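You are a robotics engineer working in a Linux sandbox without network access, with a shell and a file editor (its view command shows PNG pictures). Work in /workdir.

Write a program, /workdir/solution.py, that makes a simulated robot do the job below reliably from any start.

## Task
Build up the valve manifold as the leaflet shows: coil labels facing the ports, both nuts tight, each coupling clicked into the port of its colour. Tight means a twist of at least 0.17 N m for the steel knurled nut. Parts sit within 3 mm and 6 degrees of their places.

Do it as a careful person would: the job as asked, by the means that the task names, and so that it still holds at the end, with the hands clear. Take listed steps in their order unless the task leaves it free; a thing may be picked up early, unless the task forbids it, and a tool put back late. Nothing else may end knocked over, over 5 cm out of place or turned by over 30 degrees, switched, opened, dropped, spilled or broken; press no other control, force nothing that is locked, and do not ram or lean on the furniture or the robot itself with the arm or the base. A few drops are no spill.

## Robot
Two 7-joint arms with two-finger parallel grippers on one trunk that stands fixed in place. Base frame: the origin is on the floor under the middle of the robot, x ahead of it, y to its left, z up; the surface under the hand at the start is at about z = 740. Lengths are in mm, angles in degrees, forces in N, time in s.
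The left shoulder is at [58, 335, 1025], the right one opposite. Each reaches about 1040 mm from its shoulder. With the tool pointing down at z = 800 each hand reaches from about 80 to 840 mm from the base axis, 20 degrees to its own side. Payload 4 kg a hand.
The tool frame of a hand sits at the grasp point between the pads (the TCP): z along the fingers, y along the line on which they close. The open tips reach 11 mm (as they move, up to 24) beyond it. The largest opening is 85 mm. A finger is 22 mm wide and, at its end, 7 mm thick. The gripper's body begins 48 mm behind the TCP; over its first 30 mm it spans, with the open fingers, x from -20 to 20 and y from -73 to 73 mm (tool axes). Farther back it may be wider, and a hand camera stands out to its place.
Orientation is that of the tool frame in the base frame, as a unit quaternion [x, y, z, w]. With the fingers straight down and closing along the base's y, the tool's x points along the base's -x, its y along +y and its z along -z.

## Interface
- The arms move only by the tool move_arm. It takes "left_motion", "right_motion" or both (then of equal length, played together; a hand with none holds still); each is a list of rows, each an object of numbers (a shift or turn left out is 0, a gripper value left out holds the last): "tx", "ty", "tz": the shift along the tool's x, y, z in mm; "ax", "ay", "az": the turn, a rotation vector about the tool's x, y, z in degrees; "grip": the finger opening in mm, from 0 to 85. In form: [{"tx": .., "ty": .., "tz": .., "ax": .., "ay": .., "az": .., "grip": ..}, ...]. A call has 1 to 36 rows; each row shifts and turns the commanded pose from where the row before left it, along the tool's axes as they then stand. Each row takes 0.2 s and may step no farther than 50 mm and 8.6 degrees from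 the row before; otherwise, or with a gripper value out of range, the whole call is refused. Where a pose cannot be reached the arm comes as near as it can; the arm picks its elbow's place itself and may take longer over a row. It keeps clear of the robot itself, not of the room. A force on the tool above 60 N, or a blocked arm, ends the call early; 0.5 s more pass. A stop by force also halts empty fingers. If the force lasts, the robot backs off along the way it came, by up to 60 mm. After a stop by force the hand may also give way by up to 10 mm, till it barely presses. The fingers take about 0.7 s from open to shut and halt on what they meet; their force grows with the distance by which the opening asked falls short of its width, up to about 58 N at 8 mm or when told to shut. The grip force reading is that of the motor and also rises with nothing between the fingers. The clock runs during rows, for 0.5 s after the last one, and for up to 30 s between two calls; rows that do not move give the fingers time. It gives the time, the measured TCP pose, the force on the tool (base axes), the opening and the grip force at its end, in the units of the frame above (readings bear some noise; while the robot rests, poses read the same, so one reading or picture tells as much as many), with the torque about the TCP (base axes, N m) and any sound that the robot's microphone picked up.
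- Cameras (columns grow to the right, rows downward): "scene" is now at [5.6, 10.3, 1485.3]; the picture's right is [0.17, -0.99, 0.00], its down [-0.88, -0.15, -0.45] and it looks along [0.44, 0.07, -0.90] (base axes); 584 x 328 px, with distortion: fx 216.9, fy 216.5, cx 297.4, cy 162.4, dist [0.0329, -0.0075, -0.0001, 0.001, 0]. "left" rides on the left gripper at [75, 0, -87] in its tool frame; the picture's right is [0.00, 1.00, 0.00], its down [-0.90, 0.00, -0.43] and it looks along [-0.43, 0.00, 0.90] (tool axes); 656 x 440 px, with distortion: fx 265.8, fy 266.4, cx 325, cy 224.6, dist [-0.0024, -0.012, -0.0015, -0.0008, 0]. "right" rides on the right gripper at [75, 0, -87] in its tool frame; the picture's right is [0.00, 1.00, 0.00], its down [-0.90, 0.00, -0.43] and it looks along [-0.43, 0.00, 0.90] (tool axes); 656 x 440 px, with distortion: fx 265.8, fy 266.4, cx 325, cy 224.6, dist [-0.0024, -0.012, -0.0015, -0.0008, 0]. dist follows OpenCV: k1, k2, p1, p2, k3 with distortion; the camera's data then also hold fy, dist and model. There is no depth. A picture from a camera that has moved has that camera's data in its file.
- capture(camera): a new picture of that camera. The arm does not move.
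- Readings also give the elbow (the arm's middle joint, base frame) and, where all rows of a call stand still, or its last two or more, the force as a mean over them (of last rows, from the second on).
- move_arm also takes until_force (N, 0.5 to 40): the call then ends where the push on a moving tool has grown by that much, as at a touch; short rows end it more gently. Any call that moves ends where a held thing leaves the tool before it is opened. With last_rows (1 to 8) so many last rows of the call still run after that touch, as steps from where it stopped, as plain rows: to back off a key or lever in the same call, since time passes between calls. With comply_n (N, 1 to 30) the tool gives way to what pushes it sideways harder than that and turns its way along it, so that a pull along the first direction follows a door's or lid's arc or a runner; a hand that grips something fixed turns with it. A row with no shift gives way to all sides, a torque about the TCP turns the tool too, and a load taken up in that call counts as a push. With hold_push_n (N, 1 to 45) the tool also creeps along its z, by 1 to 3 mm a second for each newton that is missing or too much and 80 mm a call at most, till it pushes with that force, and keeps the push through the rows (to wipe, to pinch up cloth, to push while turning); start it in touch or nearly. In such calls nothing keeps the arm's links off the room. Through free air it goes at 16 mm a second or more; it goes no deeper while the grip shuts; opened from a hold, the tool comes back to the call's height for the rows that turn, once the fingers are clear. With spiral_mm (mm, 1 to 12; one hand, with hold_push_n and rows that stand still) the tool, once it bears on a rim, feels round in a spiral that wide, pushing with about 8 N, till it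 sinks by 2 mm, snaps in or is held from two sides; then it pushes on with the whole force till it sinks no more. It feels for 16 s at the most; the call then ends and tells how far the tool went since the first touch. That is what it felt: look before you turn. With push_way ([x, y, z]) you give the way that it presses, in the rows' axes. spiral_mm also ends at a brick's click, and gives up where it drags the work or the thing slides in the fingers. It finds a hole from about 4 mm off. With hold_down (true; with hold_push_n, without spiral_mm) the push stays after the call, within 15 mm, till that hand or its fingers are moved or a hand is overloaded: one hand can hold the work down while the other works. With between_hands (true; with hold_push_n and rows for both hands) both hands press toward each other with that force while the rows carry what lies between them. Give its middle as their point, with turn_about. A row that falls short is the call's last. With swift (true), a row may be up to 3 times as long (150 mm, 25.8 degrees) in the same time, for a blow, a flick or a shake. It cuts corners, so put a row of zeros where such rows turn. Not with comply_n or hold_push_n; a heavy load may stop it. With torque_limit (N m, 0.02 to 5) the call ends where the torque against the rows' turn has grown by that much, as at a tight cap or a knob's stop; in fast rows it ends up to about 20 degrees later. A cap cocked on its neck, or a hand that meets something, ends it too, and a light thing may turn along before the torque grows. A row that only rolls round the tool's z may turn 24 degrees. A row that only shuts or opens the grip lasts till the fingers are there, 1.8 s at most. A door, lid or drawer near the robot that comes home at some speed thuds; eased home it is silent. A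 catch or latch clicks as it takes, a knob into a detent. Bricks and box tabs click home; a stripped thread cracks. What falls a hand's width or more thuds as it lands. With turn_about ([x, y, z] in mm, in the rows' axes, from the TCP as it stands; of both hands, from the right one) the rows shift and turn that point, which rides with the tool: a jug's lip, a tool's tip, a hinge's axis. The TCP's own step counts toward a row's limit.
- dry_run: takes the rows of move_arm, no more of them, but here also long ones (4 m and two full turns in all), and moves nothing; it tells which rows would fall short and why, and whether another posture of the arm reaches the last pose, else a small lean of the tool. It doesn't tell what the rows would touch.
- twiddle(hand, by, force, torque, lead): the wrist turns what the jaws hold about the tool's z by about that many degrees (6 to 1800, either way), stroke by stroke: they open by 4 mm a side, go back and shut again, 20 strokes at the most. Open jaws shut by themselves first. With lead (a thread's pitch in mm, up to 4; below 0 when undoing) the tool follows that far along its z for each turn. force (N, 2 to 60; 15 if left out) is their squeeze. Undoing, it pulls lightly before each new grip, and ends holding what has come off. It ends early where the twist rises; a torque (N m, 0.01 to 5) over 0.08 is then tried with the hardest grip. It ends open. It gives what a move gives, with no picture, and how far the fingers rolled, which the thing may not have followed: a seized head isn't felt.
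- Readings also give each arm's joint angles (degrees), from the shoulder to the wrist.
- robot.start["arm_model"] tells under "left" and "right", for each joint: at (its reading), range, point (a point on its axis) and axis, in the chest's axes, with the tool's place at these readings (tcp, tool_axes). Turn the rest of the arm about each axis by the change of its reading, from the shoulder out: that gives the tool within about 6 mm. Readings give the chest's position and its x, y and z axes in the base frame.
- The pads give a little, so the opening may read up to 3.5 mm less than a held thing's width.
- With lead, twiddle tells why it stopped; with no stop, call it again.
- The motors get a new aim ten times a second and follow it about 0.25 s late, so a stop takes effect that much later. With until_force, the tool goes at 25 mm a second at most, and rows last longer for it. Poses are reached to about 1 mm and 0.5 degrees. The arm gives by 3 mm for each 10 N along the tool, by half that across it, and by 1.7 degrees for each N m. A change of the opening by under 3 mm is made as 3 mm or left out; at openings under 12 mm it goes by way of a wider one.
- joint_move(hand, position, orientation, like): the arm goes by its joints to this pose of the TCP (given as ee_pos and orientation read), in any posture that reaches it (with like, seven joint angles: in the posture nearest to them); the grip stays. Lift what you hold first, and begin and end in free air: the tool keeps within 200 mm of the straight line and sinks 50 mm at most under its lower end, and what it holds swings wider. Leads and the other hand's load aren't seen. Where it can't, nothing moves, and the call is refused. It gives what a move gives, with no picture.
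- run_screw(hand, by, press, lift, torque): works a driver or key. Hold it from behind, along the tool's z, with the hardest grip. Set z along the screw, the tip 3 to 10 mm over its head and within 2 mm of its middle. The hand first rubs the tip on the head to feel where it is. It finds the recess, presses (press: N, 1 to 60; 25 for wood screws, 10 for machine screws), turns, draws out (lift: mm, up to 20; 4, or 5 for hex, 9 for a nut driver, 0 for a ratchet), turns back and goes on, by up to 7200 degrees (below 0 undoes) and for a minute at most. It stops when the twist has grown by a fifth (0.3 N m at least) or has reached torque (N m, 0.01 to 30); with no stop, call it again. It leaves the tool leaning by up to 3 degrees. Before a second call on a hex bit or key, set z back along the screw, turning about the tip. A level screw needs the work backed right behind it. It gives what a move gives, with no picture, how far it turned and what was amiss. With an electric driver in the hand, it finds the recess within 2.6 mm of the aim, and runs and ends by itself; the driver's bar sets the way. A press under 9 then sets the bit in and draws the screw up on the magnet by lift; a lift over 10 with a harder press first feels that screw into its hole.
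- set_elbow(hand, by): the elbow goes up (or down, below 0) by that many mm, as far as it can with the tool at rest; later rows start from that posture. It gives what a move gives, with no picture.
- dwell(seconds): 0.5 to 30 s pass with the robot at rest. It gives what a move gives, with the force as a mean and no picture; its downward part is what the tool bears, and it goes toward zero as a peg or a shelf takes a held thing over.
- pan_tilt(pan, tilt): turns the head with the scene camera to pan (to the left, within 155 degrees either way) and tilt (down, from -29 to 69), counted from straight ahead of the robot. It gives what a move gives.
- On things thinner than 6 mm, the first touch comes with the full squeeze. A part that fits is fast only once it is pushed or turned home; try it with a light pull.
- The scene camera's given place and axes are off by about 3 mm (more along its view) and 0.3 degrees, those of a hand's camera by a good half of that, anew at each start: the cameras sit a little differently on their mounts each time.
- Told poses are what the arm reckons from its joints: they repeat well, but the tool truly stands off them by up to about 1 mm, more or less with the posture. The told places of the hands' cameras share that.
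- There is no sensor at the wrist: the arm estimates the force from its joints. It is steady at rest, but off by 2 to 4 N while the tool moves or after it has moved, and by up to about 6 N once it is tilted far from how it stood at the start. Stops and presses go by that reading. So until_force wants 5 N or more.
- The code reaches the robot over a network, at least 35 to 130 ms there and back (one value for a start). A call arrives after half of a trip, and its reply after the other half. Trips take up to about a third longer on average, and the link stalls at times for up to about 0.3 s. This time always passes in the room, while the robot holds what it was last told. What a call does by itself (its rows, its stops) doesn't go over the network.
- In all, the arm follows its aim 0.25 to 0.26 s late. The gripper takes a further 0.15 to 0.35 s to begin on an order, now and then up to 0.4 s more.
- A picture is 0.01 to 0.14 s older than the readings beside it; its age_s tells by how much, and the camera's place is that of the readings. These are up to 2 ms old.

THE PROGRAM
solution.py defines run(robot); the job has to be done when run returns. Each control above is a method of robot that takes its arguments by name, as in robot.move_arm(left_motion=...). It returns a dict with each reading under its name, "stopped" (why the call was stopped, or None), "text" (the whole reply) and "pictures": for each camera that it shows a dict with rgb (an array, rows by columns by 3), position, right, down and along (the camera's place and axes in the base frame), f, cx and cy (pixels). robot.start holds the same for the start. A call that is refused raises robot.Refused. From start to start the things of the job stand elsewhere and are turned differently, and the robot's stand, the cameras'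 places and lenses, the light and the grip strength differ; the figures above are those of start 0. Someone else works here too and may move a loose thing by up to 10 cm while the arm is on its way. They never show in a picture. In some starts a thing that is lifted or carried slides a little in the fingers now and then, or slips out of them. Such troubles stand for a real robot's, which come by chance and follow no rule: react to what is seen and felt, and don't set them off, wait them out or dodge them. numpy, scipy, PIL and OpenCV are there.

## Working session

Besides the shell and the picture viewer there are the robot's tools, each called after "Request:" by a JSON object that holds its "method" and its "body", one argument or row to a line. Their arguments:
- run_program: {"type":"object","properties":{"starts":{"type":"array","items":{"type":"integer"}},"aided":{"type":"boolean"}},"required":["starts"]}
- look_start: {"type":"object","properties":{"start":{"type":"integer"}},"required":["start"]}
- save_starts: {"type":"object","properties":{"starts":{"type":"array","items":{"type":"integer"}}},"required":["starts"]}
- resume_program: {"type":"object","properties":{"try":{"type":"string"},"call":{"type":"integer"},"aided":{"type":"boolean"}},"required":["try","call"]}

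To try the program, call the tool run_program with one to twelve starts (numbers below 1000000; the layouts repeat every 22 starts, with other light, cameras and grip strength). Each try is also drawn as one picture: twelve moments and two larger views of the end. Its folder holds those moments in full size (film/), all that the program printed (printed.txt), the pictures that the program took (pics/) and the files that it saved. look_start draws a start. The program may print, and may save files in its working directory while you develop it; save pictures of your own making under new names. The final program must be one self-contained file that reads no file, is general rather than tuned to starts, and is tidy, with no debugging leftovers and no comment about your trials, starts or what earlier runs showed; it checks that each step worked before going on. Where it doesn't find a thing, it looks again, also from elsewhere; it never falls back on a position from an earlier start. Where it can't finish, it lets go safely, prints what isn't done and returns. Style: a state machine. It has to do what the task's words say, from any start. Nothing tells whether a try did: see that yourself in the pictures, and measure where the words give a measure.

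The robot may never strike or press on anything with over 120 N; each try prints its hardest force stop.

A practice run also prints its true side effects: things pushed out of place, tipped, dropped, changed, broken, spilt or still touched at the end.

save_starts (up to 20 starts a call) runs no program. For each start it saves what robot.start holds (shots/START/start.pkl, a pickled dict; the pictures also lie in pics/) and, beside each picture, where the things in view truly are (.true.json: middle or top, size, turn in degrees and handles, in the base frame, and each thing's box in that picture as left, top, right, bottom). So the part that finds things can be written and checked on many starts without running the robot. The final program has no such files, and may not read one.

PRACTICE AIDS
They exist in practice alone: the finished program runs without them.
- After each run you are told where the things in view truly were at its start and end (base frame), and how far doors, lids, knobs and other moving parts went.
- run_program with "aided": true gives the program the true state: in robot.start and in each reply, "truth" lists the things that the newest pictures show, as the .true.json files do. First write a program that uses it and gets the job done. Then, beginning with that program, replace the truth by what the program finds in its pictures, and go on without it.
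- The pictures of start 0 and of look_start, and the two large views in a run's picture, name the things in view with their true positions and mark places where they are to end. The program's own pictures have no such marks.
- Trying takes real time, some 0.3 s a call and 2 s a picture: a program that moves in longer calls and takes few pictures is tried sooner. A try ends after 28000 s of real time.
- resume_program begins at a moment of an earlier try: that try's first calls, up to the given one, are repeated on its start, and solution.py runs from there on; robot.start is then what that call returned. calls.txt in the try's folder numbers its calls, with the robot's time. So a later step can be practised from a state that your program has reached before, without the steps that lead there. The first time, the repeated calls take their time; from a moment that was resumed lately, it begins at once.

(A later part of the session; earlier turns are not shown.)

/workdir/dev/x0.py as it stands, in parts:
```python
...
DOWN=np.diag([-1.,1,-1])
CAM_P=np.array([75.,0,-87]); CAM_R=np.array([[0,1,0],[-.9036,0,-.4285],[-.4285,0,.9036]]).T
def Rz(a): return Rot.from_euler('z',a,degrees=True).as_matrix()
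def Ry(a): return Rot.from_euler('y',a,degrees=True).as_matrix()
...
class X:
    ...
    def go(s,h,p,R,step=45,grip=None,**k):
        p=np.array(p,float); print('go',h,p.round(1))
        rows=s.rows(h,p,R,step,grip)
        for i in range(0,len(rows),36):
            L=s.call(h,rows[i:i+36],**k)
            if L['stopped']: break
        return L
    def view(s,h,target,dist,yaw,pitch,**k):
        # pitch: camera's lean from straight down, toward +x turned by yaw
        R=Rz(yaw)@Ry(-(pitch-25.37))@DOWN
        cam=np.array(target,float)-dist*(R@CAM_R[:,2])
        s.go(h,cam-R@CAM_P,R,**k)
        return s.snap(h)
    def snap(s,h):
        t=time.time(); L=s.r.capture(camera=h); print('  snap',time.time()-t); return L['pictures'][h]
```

View /workdir/view/a.png

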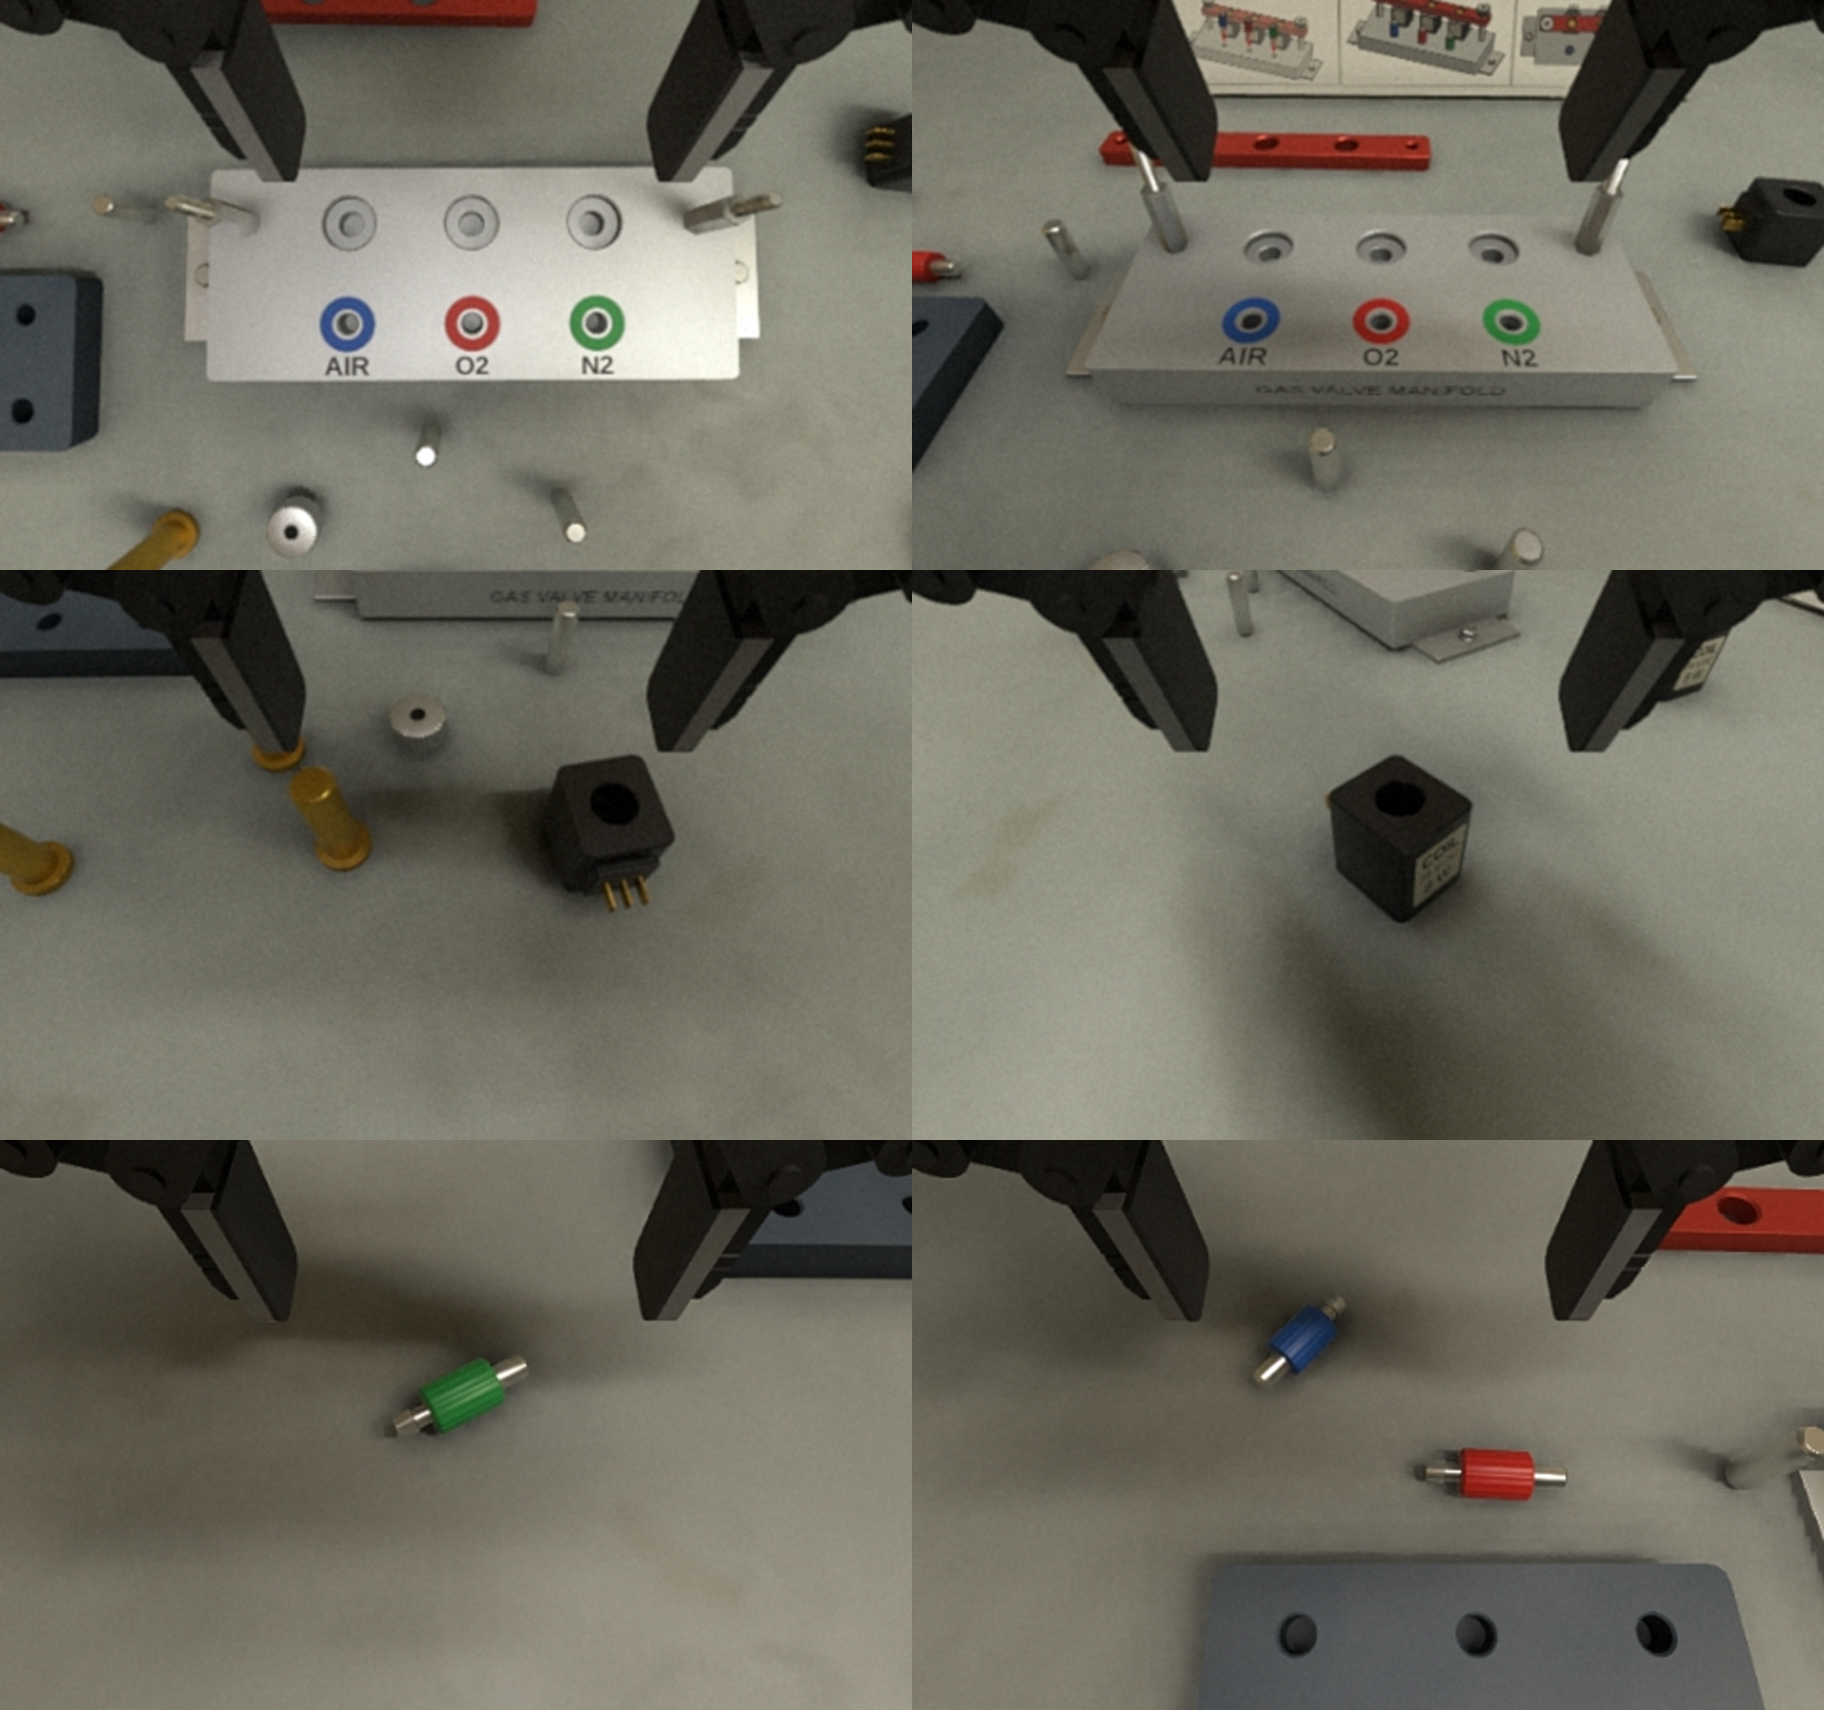

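```bash
cd /workdir
cat dev/x0.py > solution.py; cat >> solution.py <<'E'
def run(robot):
    x=X(robot); log=[]
    oc=x.call
    def call(h,rows,**k):
        q0=x.last[h+'_joint angles']; L=oc(h,rows,**k); log.append((h,rows,q0,L[h+'_joint angles'],L[h+'_ee_pos'],L[h+'_orientation'])); return L
    x.call=call
    x.go('left',[400,400,1050],DOWN)
    x.go('right',[580,-110,900],DOWN)
    print('zero rows')
    for i in range(3): x.call('right',[dict(tx=0)])
    print('small')
    for d in (0.2,0.2,0.2,0.5,0.5,-0.2,-0.2,-0.5,-1,2,-2): print(d); x.call('right',[dict(tx=d,ty=d)])
    for d in (10,10,-10,-10): x.call('right',[dict(tz=d)])
    print('views')
    for yaw in (0,-45,-90,-135,-180,-225,-270):
        R=Rz(yaw)@DOWN
        x.go('right',np.array([600,-110,875])-R[:,0]*20,R); x.call('right',[dict(tx=0)]*2); x.snap('right')
    for yaw in (-180,-90,0):
        R=Rz(yaw)@DOWN
        x.go('right',np.array([600,-110,950])+R[:,0]*0,R); x.call('right',[dict(tx=0)]*2); x.snap('right')
    for y in (-58,-110,-162):
        x.go('right',[570,y,880],DOWN)
        x.go('right',[575,y,800],DOWN,step=20); x.call('right',[dict(tx=0)]*2); x.snap('right')
        x.go('right',[570,y,880],DOWN)
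    x.go('right',[640,-110,880],DOWN);x.go('right',[640,-110,805],DOWN,step=20); x.call('right',[dict(tx=0)]*2); x.snap('right')
    x.go('right',[640,-110,900],DOWN)
    for y in (-15,-205):
        x.go('right',[570,y,900],Ry(-35)@DOWN);x.go('right',[570,y,840],Ry(-35)@DOWN,step=20);x.call('right',[dict(tx=0)]*2); x.snap('right');x.go('right',[570,y,900],Ry(-35)@DOWN)
    x.go('right',[400,-200,950],DOWN)
    for g in (60,40,24,10,0,85):
        x.call('right',[dict(grip=g)]); x.snap('right')
    # look at the other gripper
    x.go('left',[450,100,900],DOWN)
    x.view('right',[430,100,980],260,80-360,80) if False else None
    x.go('right',[450,-50,1000],DOWN)
    x.go('left',[400,400,1050],DOWN)
    x.go('right',[450,-50,900],DOWN)
    x.view('left',[430,-50,1010],260,-90,80) if False else None
    pickle.dump(log,open('log.pkl','wb'))
E
python3 - <<'E'
import re
s=open('/workdir/solution.py').read()
a=s.index("    # look at the other gripper"); b=s.index("    pickle.dump(log")
s=s[:a]+'''    x.go('right',[520,-60,900],DOWN)
    R=Rz(-75)@Ry(-55)@DOWN
    cam=np.array([500,-60,1020.])-270*(R@CAM_R[:,2]); p=cam-R@CAM_P
    x.last=robot.joint_move(hand='left',position=p.tolist(),orientation=Rot.from_matrix(R).as_quat().tolist()); print(x.last['text'])
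    x.call('left',[dict(tx=0)]); x.snap('left')
    for yaw,g in ((-45,85),(-80,85),(-80,40),(-80,14),(-170,14),(-255,14),(-255,40),(-255,85),(-255,0)):
        x.go('right',[520,-60,900],Rz(yaw)@DOWN); x.call('right',[dict(grip=g)]); x.snap('left')
    print(robot.dry_run(right_motion=[dict(ty=-500)]))
    print(robot.dry_run(right_motion=[dict(ty=-50)]))
'''+s[b:]
open('/workdir/solution.py','w').write(s)
E
```

```text
(no output)
```

Request:
{"method": "run_program", "body": {
  "starts": [0],
  "aided": true
}}

```text
start 0: the program ran to its end; ended at 128 s after 126 calls; force stops 0; side effects: none; picture: runs/005_start0/film.png
truly, at the start (base frame, mm): valve plunger middle [488.0, -152.0, 758.0], turned 24.0 degrees; brass core tube middle [417.0, 117.0, 765.0], turned 82.0 degrees; black solenoid coil middle [652.0, -322.0, 758.0], turned -7.0 degrees; valve plunger middle [625.0, 49.0, 758.0], turned 47.0 degrees; brass core tube middle [427.0, 0.0, 765.0], turned 38.0 degrees; black solenoid coil middle [458.0, -354.0, 758.0], turned 10.0 degrees; valve plunger middle [519.0, -90.0, 758.0], turned -125.0 degrees; brass core tube middle [472.0, 33.0, 765.0], turned 2.0 degrees; black solenoid coil middle [421.0, -99.0, 758.0], turned 101.0 degrees; red clamp bar middle [736.0, -33.0, 746.0], turned -91.0 degrees; blue outlet coupling middle [675.0, 199.0, 748.0], turned 142.0 degrees; red outlet coupling middle [624.0, 133.0, 748.0], turned -93.0 degrees; green outlet coupling middle [464.0, 305.0, 748.0], turned -61.0 degrees; steel knurled nut middle [479.0, -28.0, 748.0], turned 47.0 degrees; steel knurled nut middle [631.0, -475.0, 748.0], turned 13.0 degrees; valve parts holder middle [555.0, 145.0, 749.0], turned -90.0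 degrees
truly, at the end (base frame, mm): valve plunger middle [488.0, -152.0, 758.0], turned 24.0 degrees; brass core tube middle [417.0, 117.0, 765.0], turned 82.0 degrees; black solenoid coil middle [652.0, -322.0, 758.0], turned -7.0 degrees; valve plunger middle [625.0, 49.0, 758.0], turned 47.0 degrees; brass core tube middle [427.0, 0.0, 765.0], turned 38.0 degrees; black solenoid coil middle [458.0, -354.0, 758.0], turned 10.0 degrees; valve plunger middle [519.0, -90.0, 758.0], turned -125.0 degrees; brass core tube middle [472.0, 33.0, 765.0], turned 2.0 degrees; black solenoid coil middle [421.0, -99.0, 758.0], turned 101.0 degrees; red clamp bar middle [736.0, -33.0, 746.0], turned -91.0 degrees; blue outlet coupling middle [675.0, 199.0, 748.0], turned 142.0 degrees; red outlet coupling middle [624.0, 133.0, 748.0], turned -93.0 degrees; green outlet coupling middle [464.0, 305.0, 748.0], turned -61.0 degrees; steel knurled nut middle [479.0, -28.0, 748.0], turned 47.0 degrees; steel knurled nut middle [631.0, -475.0, 748.0], turned 13.0 degrees; valve parts holder middle [555.0, 145.0, 749.0], turned -90.0 degrees
0, 'foot_top_z': [740.0, 758.0]}], 'pictures': {}}
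{'stopped': None, 'text': 'every row is in reach', 'every row is in reach': '', 'truth': [{'name': 'valve plunger', 'centre': [488.0, -152.0, 758.0], 'size': [10.0, 10.0, 36.0], 'yaw': 24.0, 'tilt': 0, 'foot_top_z': [740.0, 776.0]}, {'name': 'brass core tube', 'centre': [417.0, 117.0, 765.0], 'size': [22.0, 21.0, 50.0], 'yaw': 82.0, 'tilt': 0, 'foot_top_z': [740.0, 790.0]}, {'name': 'black solenoid coil', 'centre': [652.0, -322.0, 758.0], 'size': [32.0, 49.0, 36.0], 'yaw': -7.0, 'tilt': 0, 'foot_top_z': [740.0, 776.0]}, {'name': 'valve plunger', 'centre': [625.0, 49.0, 758.0], 'size': [10.0, 10.0, 36.0], 'yaw': 47.0, 'tilt': 0, 'foot_top_z': [740.0, 776.0]}, {'name': 'brass core tube', 'centre': [427.0, 0.0, 765.0], 'size': [22.0, 21.0, 50.0], 'yaw': 38.0, 'tilt': 0, 'foot_top_z': [740.0, 790.0]}, {'name': 'black solenoid coil', 'centre': [458.0, -354.0, 758.0], 'size': [32.0, 49.0, 36.0], 'yaw': 10.0, 'tilt': 0, 'foot_top_z': [740.0, 776.0]}, {'name': 'valve plunger', 'centre': [519.0, -90.0, 758.0], 'size': [10.0, 10.0, 36.0], 'yaw': -125.0, 'tilt': 0, 'foot_top_z': [740.0, 776.0]}, {'name': 'brass core tube', 'centre': [472.0, 33.0, 765.0], 'size': [22.0, 21.0, 50.0], 'yaw': 2.0, 'tilt': 0, 'foot_top_z': [740.0, 790.0]}, {'name': 'black solenoid coil', 'centre': [421.0, -99.0, 758.0], 'size': [32.0, 49.0, 36.0], 'yaw': 101.0, 'tilt': 0, 'foot_top_z': [740.0, 776.0]}, {'name': 'red clamp bar', 'centre': [736.0, -33.0, 746.0], 'size': [220.0, 26.0, 12.0], 'yaw': -91.0, 'tilt': 0, 'foot_top_z': [740.0, 752.0]}, {'name': 'blue outlet coupling', 'centre': [675.0, 199.0, 748.0], 'size': [16.0, 16.0, 45.0], 'yaw': 142.0, 'tilt': 90, 'foot_top_z': [740.0, 756.0]}, {'name': 'red outlet coupling', 'centre': [624.0, 133.0, 748.0], 'size': [16.0, 16.0, 45.0], 'yaw': -93.0, 'tilt':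 90, 'foot_top_z': [740.0, 756.0]}, {'name': 'green outlet coupling', 'centre': [464.0, 305.0, 748.0], 'size': [16.0, 16.0, 45.0], 'yaw': -61.0, 'tilt': 90, 'foot_top_z': [740.0, 756.0]}, {'name': 'steel knurled nut', 'centre': [479.0, -28.0, 748.0], 'size': [24.0, 24.0, 17.0], 'yaw': 47.0, 'tilt': 0, 'foot_top_z': [740.0, 757.0]}, {'name': 'steel knurled nut', 'centre': [631.0, -475.0, 748.0], 'size': [24.0, 24.0, 17.0], 'yaw': 13.0, 'tilt': 0, 'foot_top_z': [740.0, 757.0]}, {'name': 'valve parts holder', 'centre': [555.0, 145.0, 749.0], 'size': [144.0, 80.0, 18.0], 'yaw': -90.0, 'tilt': 0, 'foot_top_z': [740.0, 758.0]}], 'pictures': {}}
```

```bash
cd /workdir; sed -e 's/ T=\[[^]]*\]//; s/ stop=None pics=\[\]//; s/ {}$//; s/ real=.*//; s/ open=85.2 gf=0..//' runs/005_start0/printed.txt | cut -c1-330 | sed -n '3,56p;$!d' | head -60; tail -2 runs/005_start0/printed.txt | cut -c1-700 | head -1; grep -o 'open=.* gf=[0-9.]*' runs/005_start0/printed.txt | uniq | grep -v 85.2; ls runs/005_start0/pics/*.png | xargs -n1 basename | tr '\n' ' '
```

```text
go right [ 580. -110.  900.]
  t=4.0 right pos=[580.5, -110.1, 900.8] q=[0.0, 1.0, 0.0, 0.0] F=[-1.2, 1.3, 0.6] j=[3.5, 47.5, -39.2, 71.9, 29.6, 70.6, 136.9]
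zero rows
  t=5.5 right pos=[580.4, -110.3, 900.0] q=[0.0, 1.0, 0.0, 0.0] F=[-0.3, 0.1, 1.0] j=[3.6, 47.6, -39.2, 72.0, 29.6, 70.4, 136.8]
  t=6.3 right pos=[580.3, -110.3, 899.9] q=[0.0, 1.0, 0.0, 0.0] F=[-0.3, 0.1, 1.0] j=[3.5, 47.6, -39.2, 72.0, 29.6, 70.4, 136.8]
  t=7.0 right pos=[580.3, -110.3, 900.0] q=[0.0, 1.0, 0.0, 0.0] F=[-0.3, 0.1, 1.0] j=[3.6, 47.5, -39.2, 72.0, 29.6, 70.4, 136.8]
small
0.2
  t=7.7 right pos=[580.1, -108.9, 900.0] q=[0.0, 1.0, 0.0, 0.0] F=[0.2, -0.1, -1.1] j=[3.7, 47.6, -39.1, 71.9, 29.6, 70.5, 136.8]
0.2
  t=8.5 right pos=[580.2, -109.1, 899.9] q=[0.0, 1.0, 0.0, 0.0] F=[0.1, 0.0, -1.1] j=[3.7, 47.6, -39.1, 71.9, 29.6, 70.5, 136.8]
0.2
  t=9.2 right pos=[579.3, -109.3, 899.9] q=[0.0, 1.0, 0.0, 0.0] F=[1.3, 0.7, -0.4] j=[3.6, 47.5, -39.2, 72.2, 29.6, 70.3, 136.7]
0.5
  t=10.0 right pos=[579.1, -108.2, 900.1] q=[0.0, 1.0, 0.0, 0.0] F=[1.0, 0.9, -0.8] j=[3.8, 47.5, -39.2, 72.1, 29.6, 70.4, 136.6]
0.5
  t=10.7 right pos=[579.1, -108.4, 899.8] q=[0.0, 1.0, 0.0, 0.0] F=[1.0, 0.9, -0.8] j=[3.7, 47.5, -39.2, 72.1, 29.6, 70.4, 136.6]
-0.2
  t=11.4 right pos=[579.1, -108.3, 899.9] q=[0.0, 1.0, 0.0, 0.0] F=[1.0, 0.8, -0.9] j=[3.7, 47.5, -39.2, 72.1, 29.6, 70.4, 136.6]
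-0.2
  t=12.2 right pos=[579.1, -108.3, 899.9] q=[0.0, 1.0, 0.0, 0.0] F=[1.1, 0.8, -0.9] j=[3.7, 47.5, -39.2, 72.1, 29.6, 70.4, 136.6]
-0.5
  t=12.9 right pos=[579.3, -109.5, 900.0] q=[0.0, 1.0, 0.0, 0.0] F=[0.8, 0.4, 0.6] j=[3.6, 47.5, -39.2, 72.1, 29.6, 70.4, 136.7]
-1
  t=13.7 right pos=[580.7, -110.2, 900.0] q=[0.0, 1.0, 0.0, 0.0] F=[-0.9, 1.2, 1.9] j=[3.5, 47.6, -39.2, 71.9, 29.6, 70.5, 136.9]
2
  t=14.4 right pos=[578.4, -107.9, 899.8] q=[0.0, 1.0, 0.0, 0.0] F=[0.2, 0.6, -1.1] j=[3.8, 47.5, -39.2, 72.2, 29.6, 70.3, 136.5]
-2
  t=15.2 right pos=[580.4, -110.1, 900.5] q=[0.0, 1.0, 0.0, 0.0] F=[0.4, 0.6, 0.3] j=[3.5, 47.5, -39.2, 71.9, 29.6, 70.5, 136.9]
  t=15.9 right pos=[580.6, -110.1, 890.2] q=[0.0, 1.0, 0.0, 0.0] F=[-0.2, 0.2, 1.4] j=[3.6, 48.2, -38.9, 72.7, 30.0, 69.2, 136.5]
  t=16.6 right pos=[580.6, -109.7, 880.0] q=[0.0, 1.0, 0.0, 0.0] F=[-0.9, 0.7, 1.2] j=[3.7, 48.8, -38.6, 73.4, 30.4, 67.9, 136.2]
  t=17.4 right pos=[580.5, -110.1, 890.2] q=[0.0, 1.0, 0.0, 0.0] F=[1.1, 0.3, -1.3] j=[3.6, 48.1, -38.9, 72.8, 30.0, 69.1, 136.5]
  t=18.1 right pos=[580.6, -110.5, 900.0] q=[0.0, 1.0, 0.0, 0.0] F=[-0.2, -0.2, 0.6] j=[3.5, 47.5, -39.2, 72.0, 29.6, 70.4, 136.9]
views
go right [ 620. -110.  875.]
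  t=19.1 right pos=[619.7, -109.5, 874.4] q=[0.0, 1.0, 0.0, -0.002] F=[0.5, 1.6, -0.8] j=[5.0, 53.5, -37.7, 63.8, 31.0, 72.1, 139.8]
  t=20.0 right pos=[619.5, -109.5, 875.2] q=[0.0, 1.0, 0.0, 0.0] F=[-0.4, 0.9, -1.0] j=[4.9, 53.3, -37.7, 64.1, 31.1, 71.9, 139.7]
  snap 0.5287084579467773
go right [ 614.1 -124.1  875. ]
  t=21.8 right pos=[614.2, -124.3, 875.0] q=[0.384, 0.923, -0.001, 0.0] F=[-0.3, 2.0, 1.7] j=[7.2, 49.8, -27.8, 67.1, 22.5, 68.3, 100.0]
  t=22.8 right pos=[614.2, -124.5, 875.0] q=[0.384, 0.924, -0.001, 0.0] F=[-0.8, 1.7, 0.9] j=[7.2, 49.8, -27.9, 67.1, 22.6, 68.3, 100.2]
  snap 0.4433329105377197
go right [ 600. -130.  875.]
  t=24.5 right pos=[600.0, -129.3, 875.7] q=[0.708, 0.706, 0.001, 0.0] F=[0.5, 0.7, -0.2] j=[11.4, 45.9, -17.4, 71.6, 13.7, 64.5, 60.2]
  t=25.5 right pos=[600.0, -129.6, 875.3] q=[0.707, 0.707, -0.001, -0.001] F=[0.6, 0.6, -0.1] j=[11.3, 46.0, -17.5, 71.5, 13.7, 64.6, 60.3]
  snap 0.4384341239929199
go right [ 585.9 -124.1  875. ]
  t=27.3 right pos=[585.7, -124.1, 874.8] q=[0.924, 0.382, 0.002, -0.001] F=[-0.9, 1.1, 1.1] j=[17.8, 43.2, -6.4, 75.1, 4.9, 61.7, 20.1]
  t=28.2 right pos=[586.0, -124.3, 874.8] q=[0.924, 0.383, 0.002, -0.001] F=[-1.0, 1.1, 1.1] j=[17.7, 43.3, -6.5, 75.1, 5.0, 61.7, 20.2]
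  snap 0.413010835647583
go right [ 580. -110.  875.]
  t=30.0 right pos=[580.2, -110.0, 874.4] q=[1.0, 0.0, 0.002, 0.003] F=[0.6, 1.5, -0.2] j=[25.7, 43.0, 5.1, 75.2, -3.5, 61.9, -20.4]
  t=30.9 right pos=[580.2, -109.9, 874.3] q=[1.0, 0.002, 0.002, 0.003] F=[0.5, 1.5, -0.1] j=[25.7, 43.0, 5.0, 75.2, -3.4, 61.9, -20.2]
  snap 0.4196484088897705
{'stopped': None, 'text': 'right hand would fall short: row 1 (row 1: joint 4 at its end (1 is at the shoulder); short by 314.0 mm and 0.0 degrees; no clear posture reaches the last pose from here)', 'right hand would fall short': 'row 1 (row 1: joint 4 at its end (1 is at the shoulder); short by 314.0 mm and 0.0 degrees; no clear posture reaches the last pose from here)', 'truth': [{'name': 'valve plunger', 'centre': [488.0, -152.0, 758.0], 'size': [10.0, 10.0, 36.0], 'yaw': 24.0, 'tilt': 0, 'foot_top_z': [740.0, 776.0]}, {'name': 'brass core tube', 'centre': [417.0, 117.0, 765.0], 'size': [22.0, 21.0, 50.0], 'yaw': 82.0, 'tilt': 0, 'foot_top_z': [740.0, 790.0]}, {'name': 'black solenoid co
open=60.4 gf=0.0
open=40.5 gf=0.0
open=24.5 gf=0.1
open=10.4 gf=0.1
open=0.0 gf=43.2
open=40.5 gf=0.1
open=40.5 gf=0.0
open=14.5 gf=0.0
open=14.5 gf=0.1
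open=14.5 gf=0.0
open=40.5 gf=0.1
open=40.5 gf=0.0
open=0.0 gf=30.5
000_left.png 000_right.png 000_scene.png 026_right.png 030_right.png 033_right.png 037_right.png 040_right.png 044_right.png 047_right.png 051_right.png 054_right.png 058_right.png 062_right.png 068_right.png 074_right.png 080_right.png 086_right.png 092_right.png 097_right.png 099_right.png 101_right.png 103_right.png 105_right.png 108_right.png 113_left.png 116_left.png 120_left.png 123_left.png 126_left.png 130_left.png 133_left.png 137_left.png 140_left.png 143_left.png 
```

```bash
cd /workdir; python3 - <<'E'
import cv2,numpy as np
fs=['113_left','120_left','123_left','126_left','130_left','143_left']
ims=[cv2.resize((255*(cv2.imread(f'runs/005_start0/pics/{f}.png')[20:380,130:520][::-1,::-1]/255.)**0.6).astype(np.uint8),None,fx=1.5,fy=1.5,interpolation=cv2.INTER_CUBIC) for f in fs]
cv2.imwrite('view/a.png',np.vstack([np.hstack(ims[i:i+3]) for i in (0,3)]))
fs=['068_right','080_right','086_right','103_right']
ims=[cv2.resize(cv2.imread(f'runs/005_start0/pics/{f}.png'),None,fx=1.4,fy=1.4,interpolation=cv2.INTER_CUBIC) for f in fs]
cv2.imwrite('view/b.png',np.vstack([np.hstack(ims[i:i+2]) for i in (0,2)]))
E
```

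```text
(no output)
```

View /workdir/view/a.png

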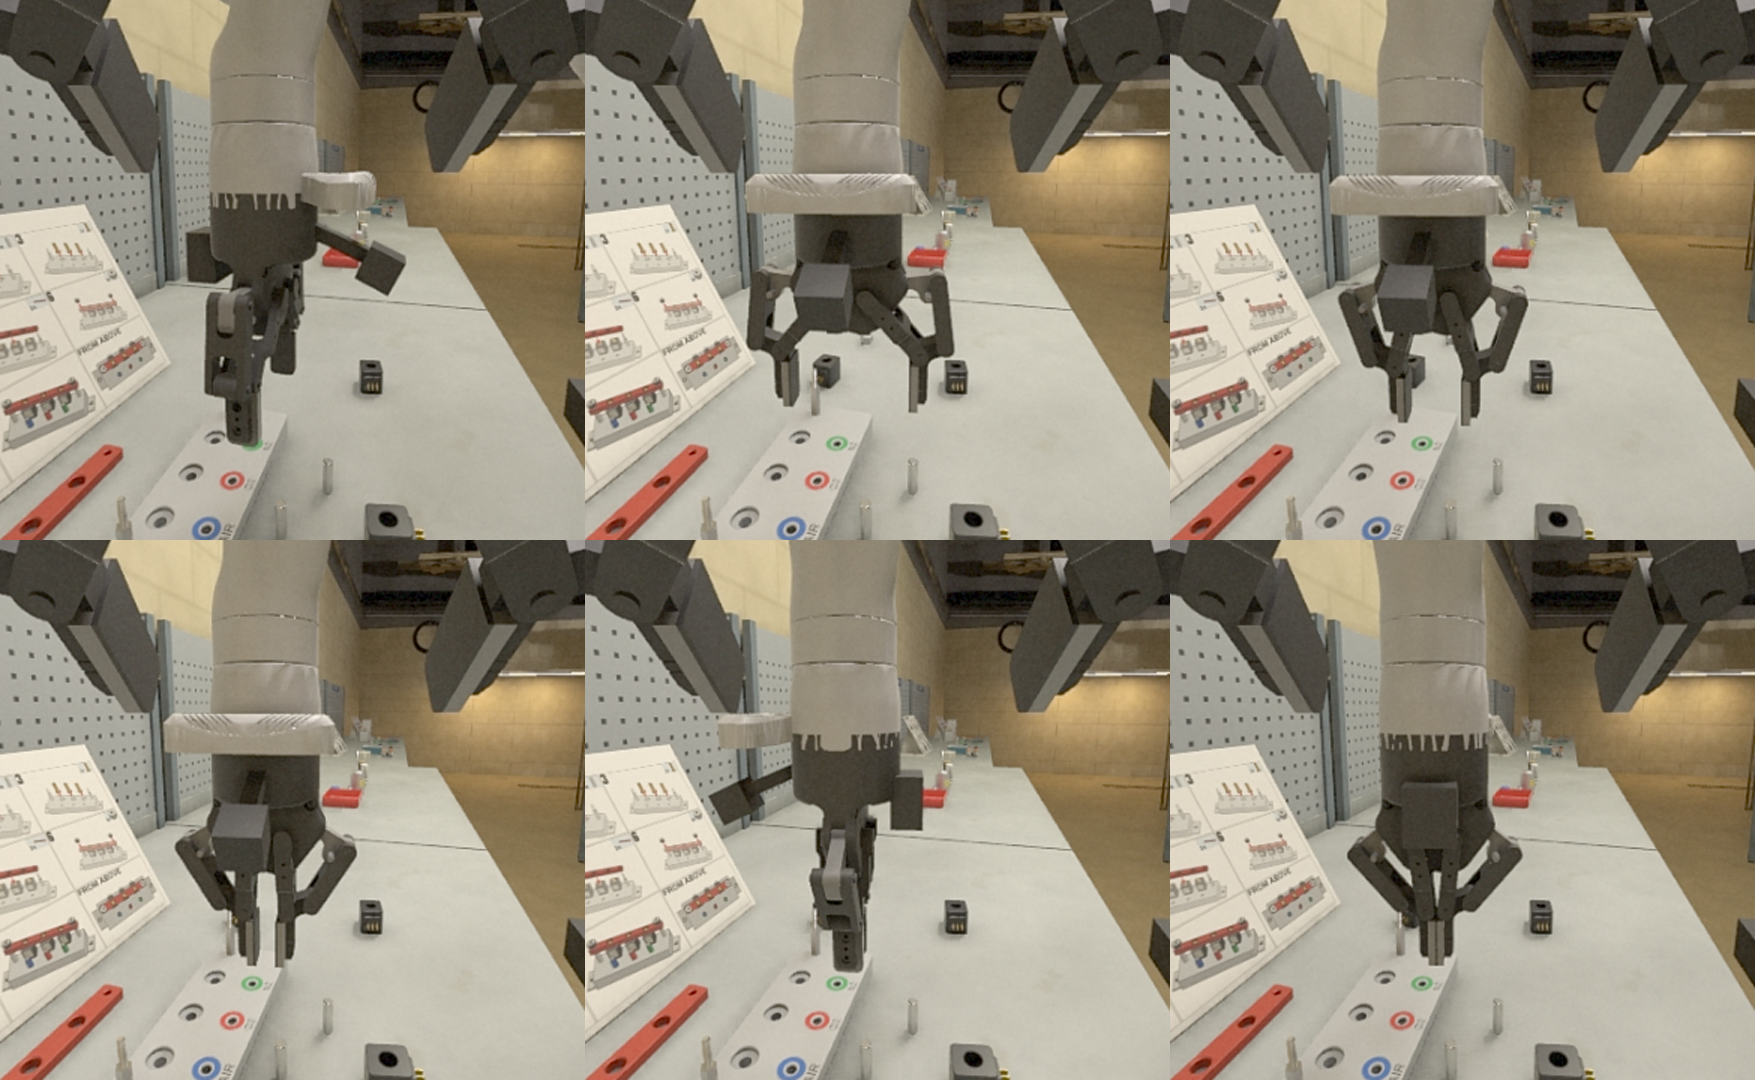

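View /workdir/view/b.png

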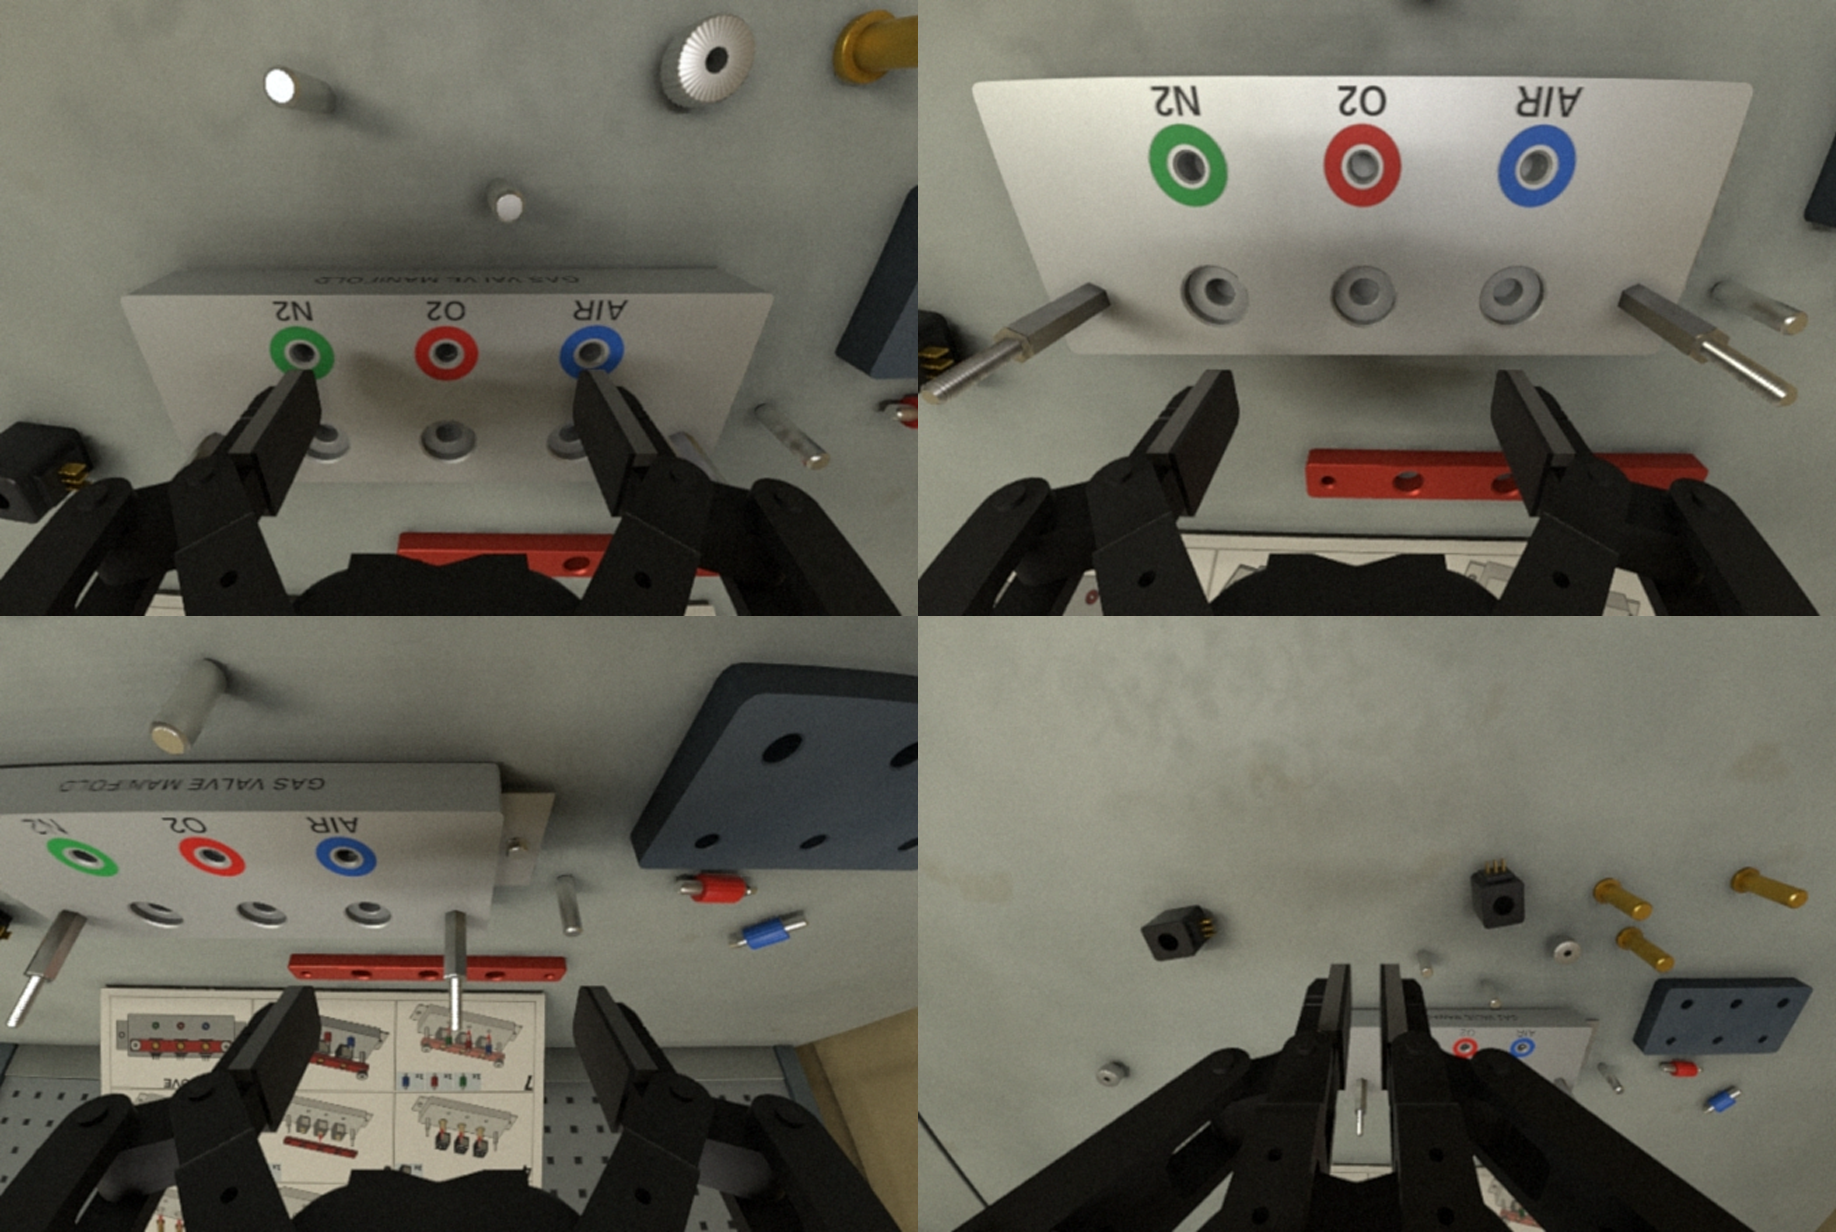

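```bash
cd /workdir; cat > dev/u.py <<'E'
import json,cv2,numpy as np,glob
from scipy.spatial.transform import Rotation as Rot
def load(p):
    p=p.replace('.png','').replace('.json','')
    d=json.load(open(p+'.json')); d['rgb']=cv2.imread(p+'.png')[:,:,::-1].copy(); return d
def proj(d,P):
    R=np.array([d['right'],d['down'],d['along']]); c=(P-np.array(d['position']))@R.T
    x=c[...,0]/c[...,2];y=c[...,1]/c[...,2];r=x*x+y*y;k1,k2,p1,p2,k3=d['dist']
    s=1+r*(k1+r*(k2+r*k3))
    return np.stack([d['f']*(x*s+2*p1*x*y+p2*(r+2*x*x))+d['cx'],d['fy']*(y*s+p1*(r+2*y*y)+2*p2*x*y)+d['cy']],-1)
def rect(d,o,u,v,ur,vr,sc=4,grid=10,gamma=1):
    U,V=np.meshgrid(np.arange(ur[0],ur[1],1/sc),np.arange(vr[0],vr[1],1/sc))
    q=proj(d,np.array(o)+U[...,None]*np.array(u)+V[...,None]*np.array(v)).astype(np.float32)
    im=cv2.remap(d['rgb'],q[...,0],q[...,1],cv2.INTER_CUBIC)[:,:,::-1]
    im=(255*(im/255.)**gamma).astype(np.uint8).copy()
    if grid:
        ov=im.copy()
        for a in range(int(np.ceil(ur[0]/grid))*grid,int(ur[1]),grid):
            x=int(round((a-ur[0])*sc)); cv2.line(ov,(x,0),(x,im.shape[0]),(0,255,255) if a%(5*grid) else (0,0,255),1)
        for a in range(int(np.ceil(vr[0]/grid))*grid,int(vr[1]),grid):
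            x=int(round((a-vr[0])*sc)); cv2.line(ov,(0,x),(im.shape[1],x),(0,255,255) if a%(5*grid) else (0,0,255),1)
        im=cv2.addWeighted(im,.7,ov,.3,0)
        for a in range(int(np.ceil(ur[0]/grid/2))*grid*2,int(ur[1]),grid*2): cv2.putText(im,str(a),(int((a-ur[0])*sc),10),0,.35,(255,0,255))
        for a in range(int(np.ceil(vr[0]/grid/2))*grid*2,int(vr[1]),grid*2): cv2.putText(im,str(a),(0,int((a-vr[0])*sc)),0,.35,(255,0,255))
    return im
def tile(ims,cols):
    H=max(i.shape[0] for i in ims);W=max(i.shape[1] for i in ims)
    M=np.zeros(((len(ims)+cols-1)//cols*H,cols*W,3),np.uint8)
    for k,i in enumerate(ims):
        r,c=divmod(k,cols); M[r*H:r*H+i.shape[0],c*W:c*W+i.shape[1]]=i
    return M
def Rz(a): return Rot.from_euler('z',a,degrees=True).as_matrix()
DOWN=np.diag([-1.,1,-1])
E
python3 - <<'E'
import sys; sys.path.insert(0,'dev')
from u import *
L=lambda n:load(f'runs/005_start0/pics/{n}')
ims=[]
for n,yaw,ax,off in (('120_left',-80,1,11),('126_left',-80,1,11),('130_left',-170,0,0)):
    R=Rz(yaw)@DOWN
    ims.append(rect(L(n),np.array([520,-60,900])+R[:,0]*off,R[:,ax],R[:,2],(-80,80) if ax else (-70,110),(-180,35),3.6,10,.5))
cv2.imwrite('view/a.png',np.hstack(ims))
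a=rect(L('080_right'),[0,0,770],[0,1,0],[1,0,0],(-250,30),(540,660),6,10)
b=rect(L('086_right'),[620,0,0],[0,1,0],[0,0,-1],(-50,20),(-850,-760),6,10)
c=rect(L('086_right'),[0,0,743],[0,1,0],[1,0,0],(-30,50),(560,650),6,10)
cv2.imwrite('view/b.png',tile([a,np.hstack([b,c])],1))
E
```

```text
(no output)
```

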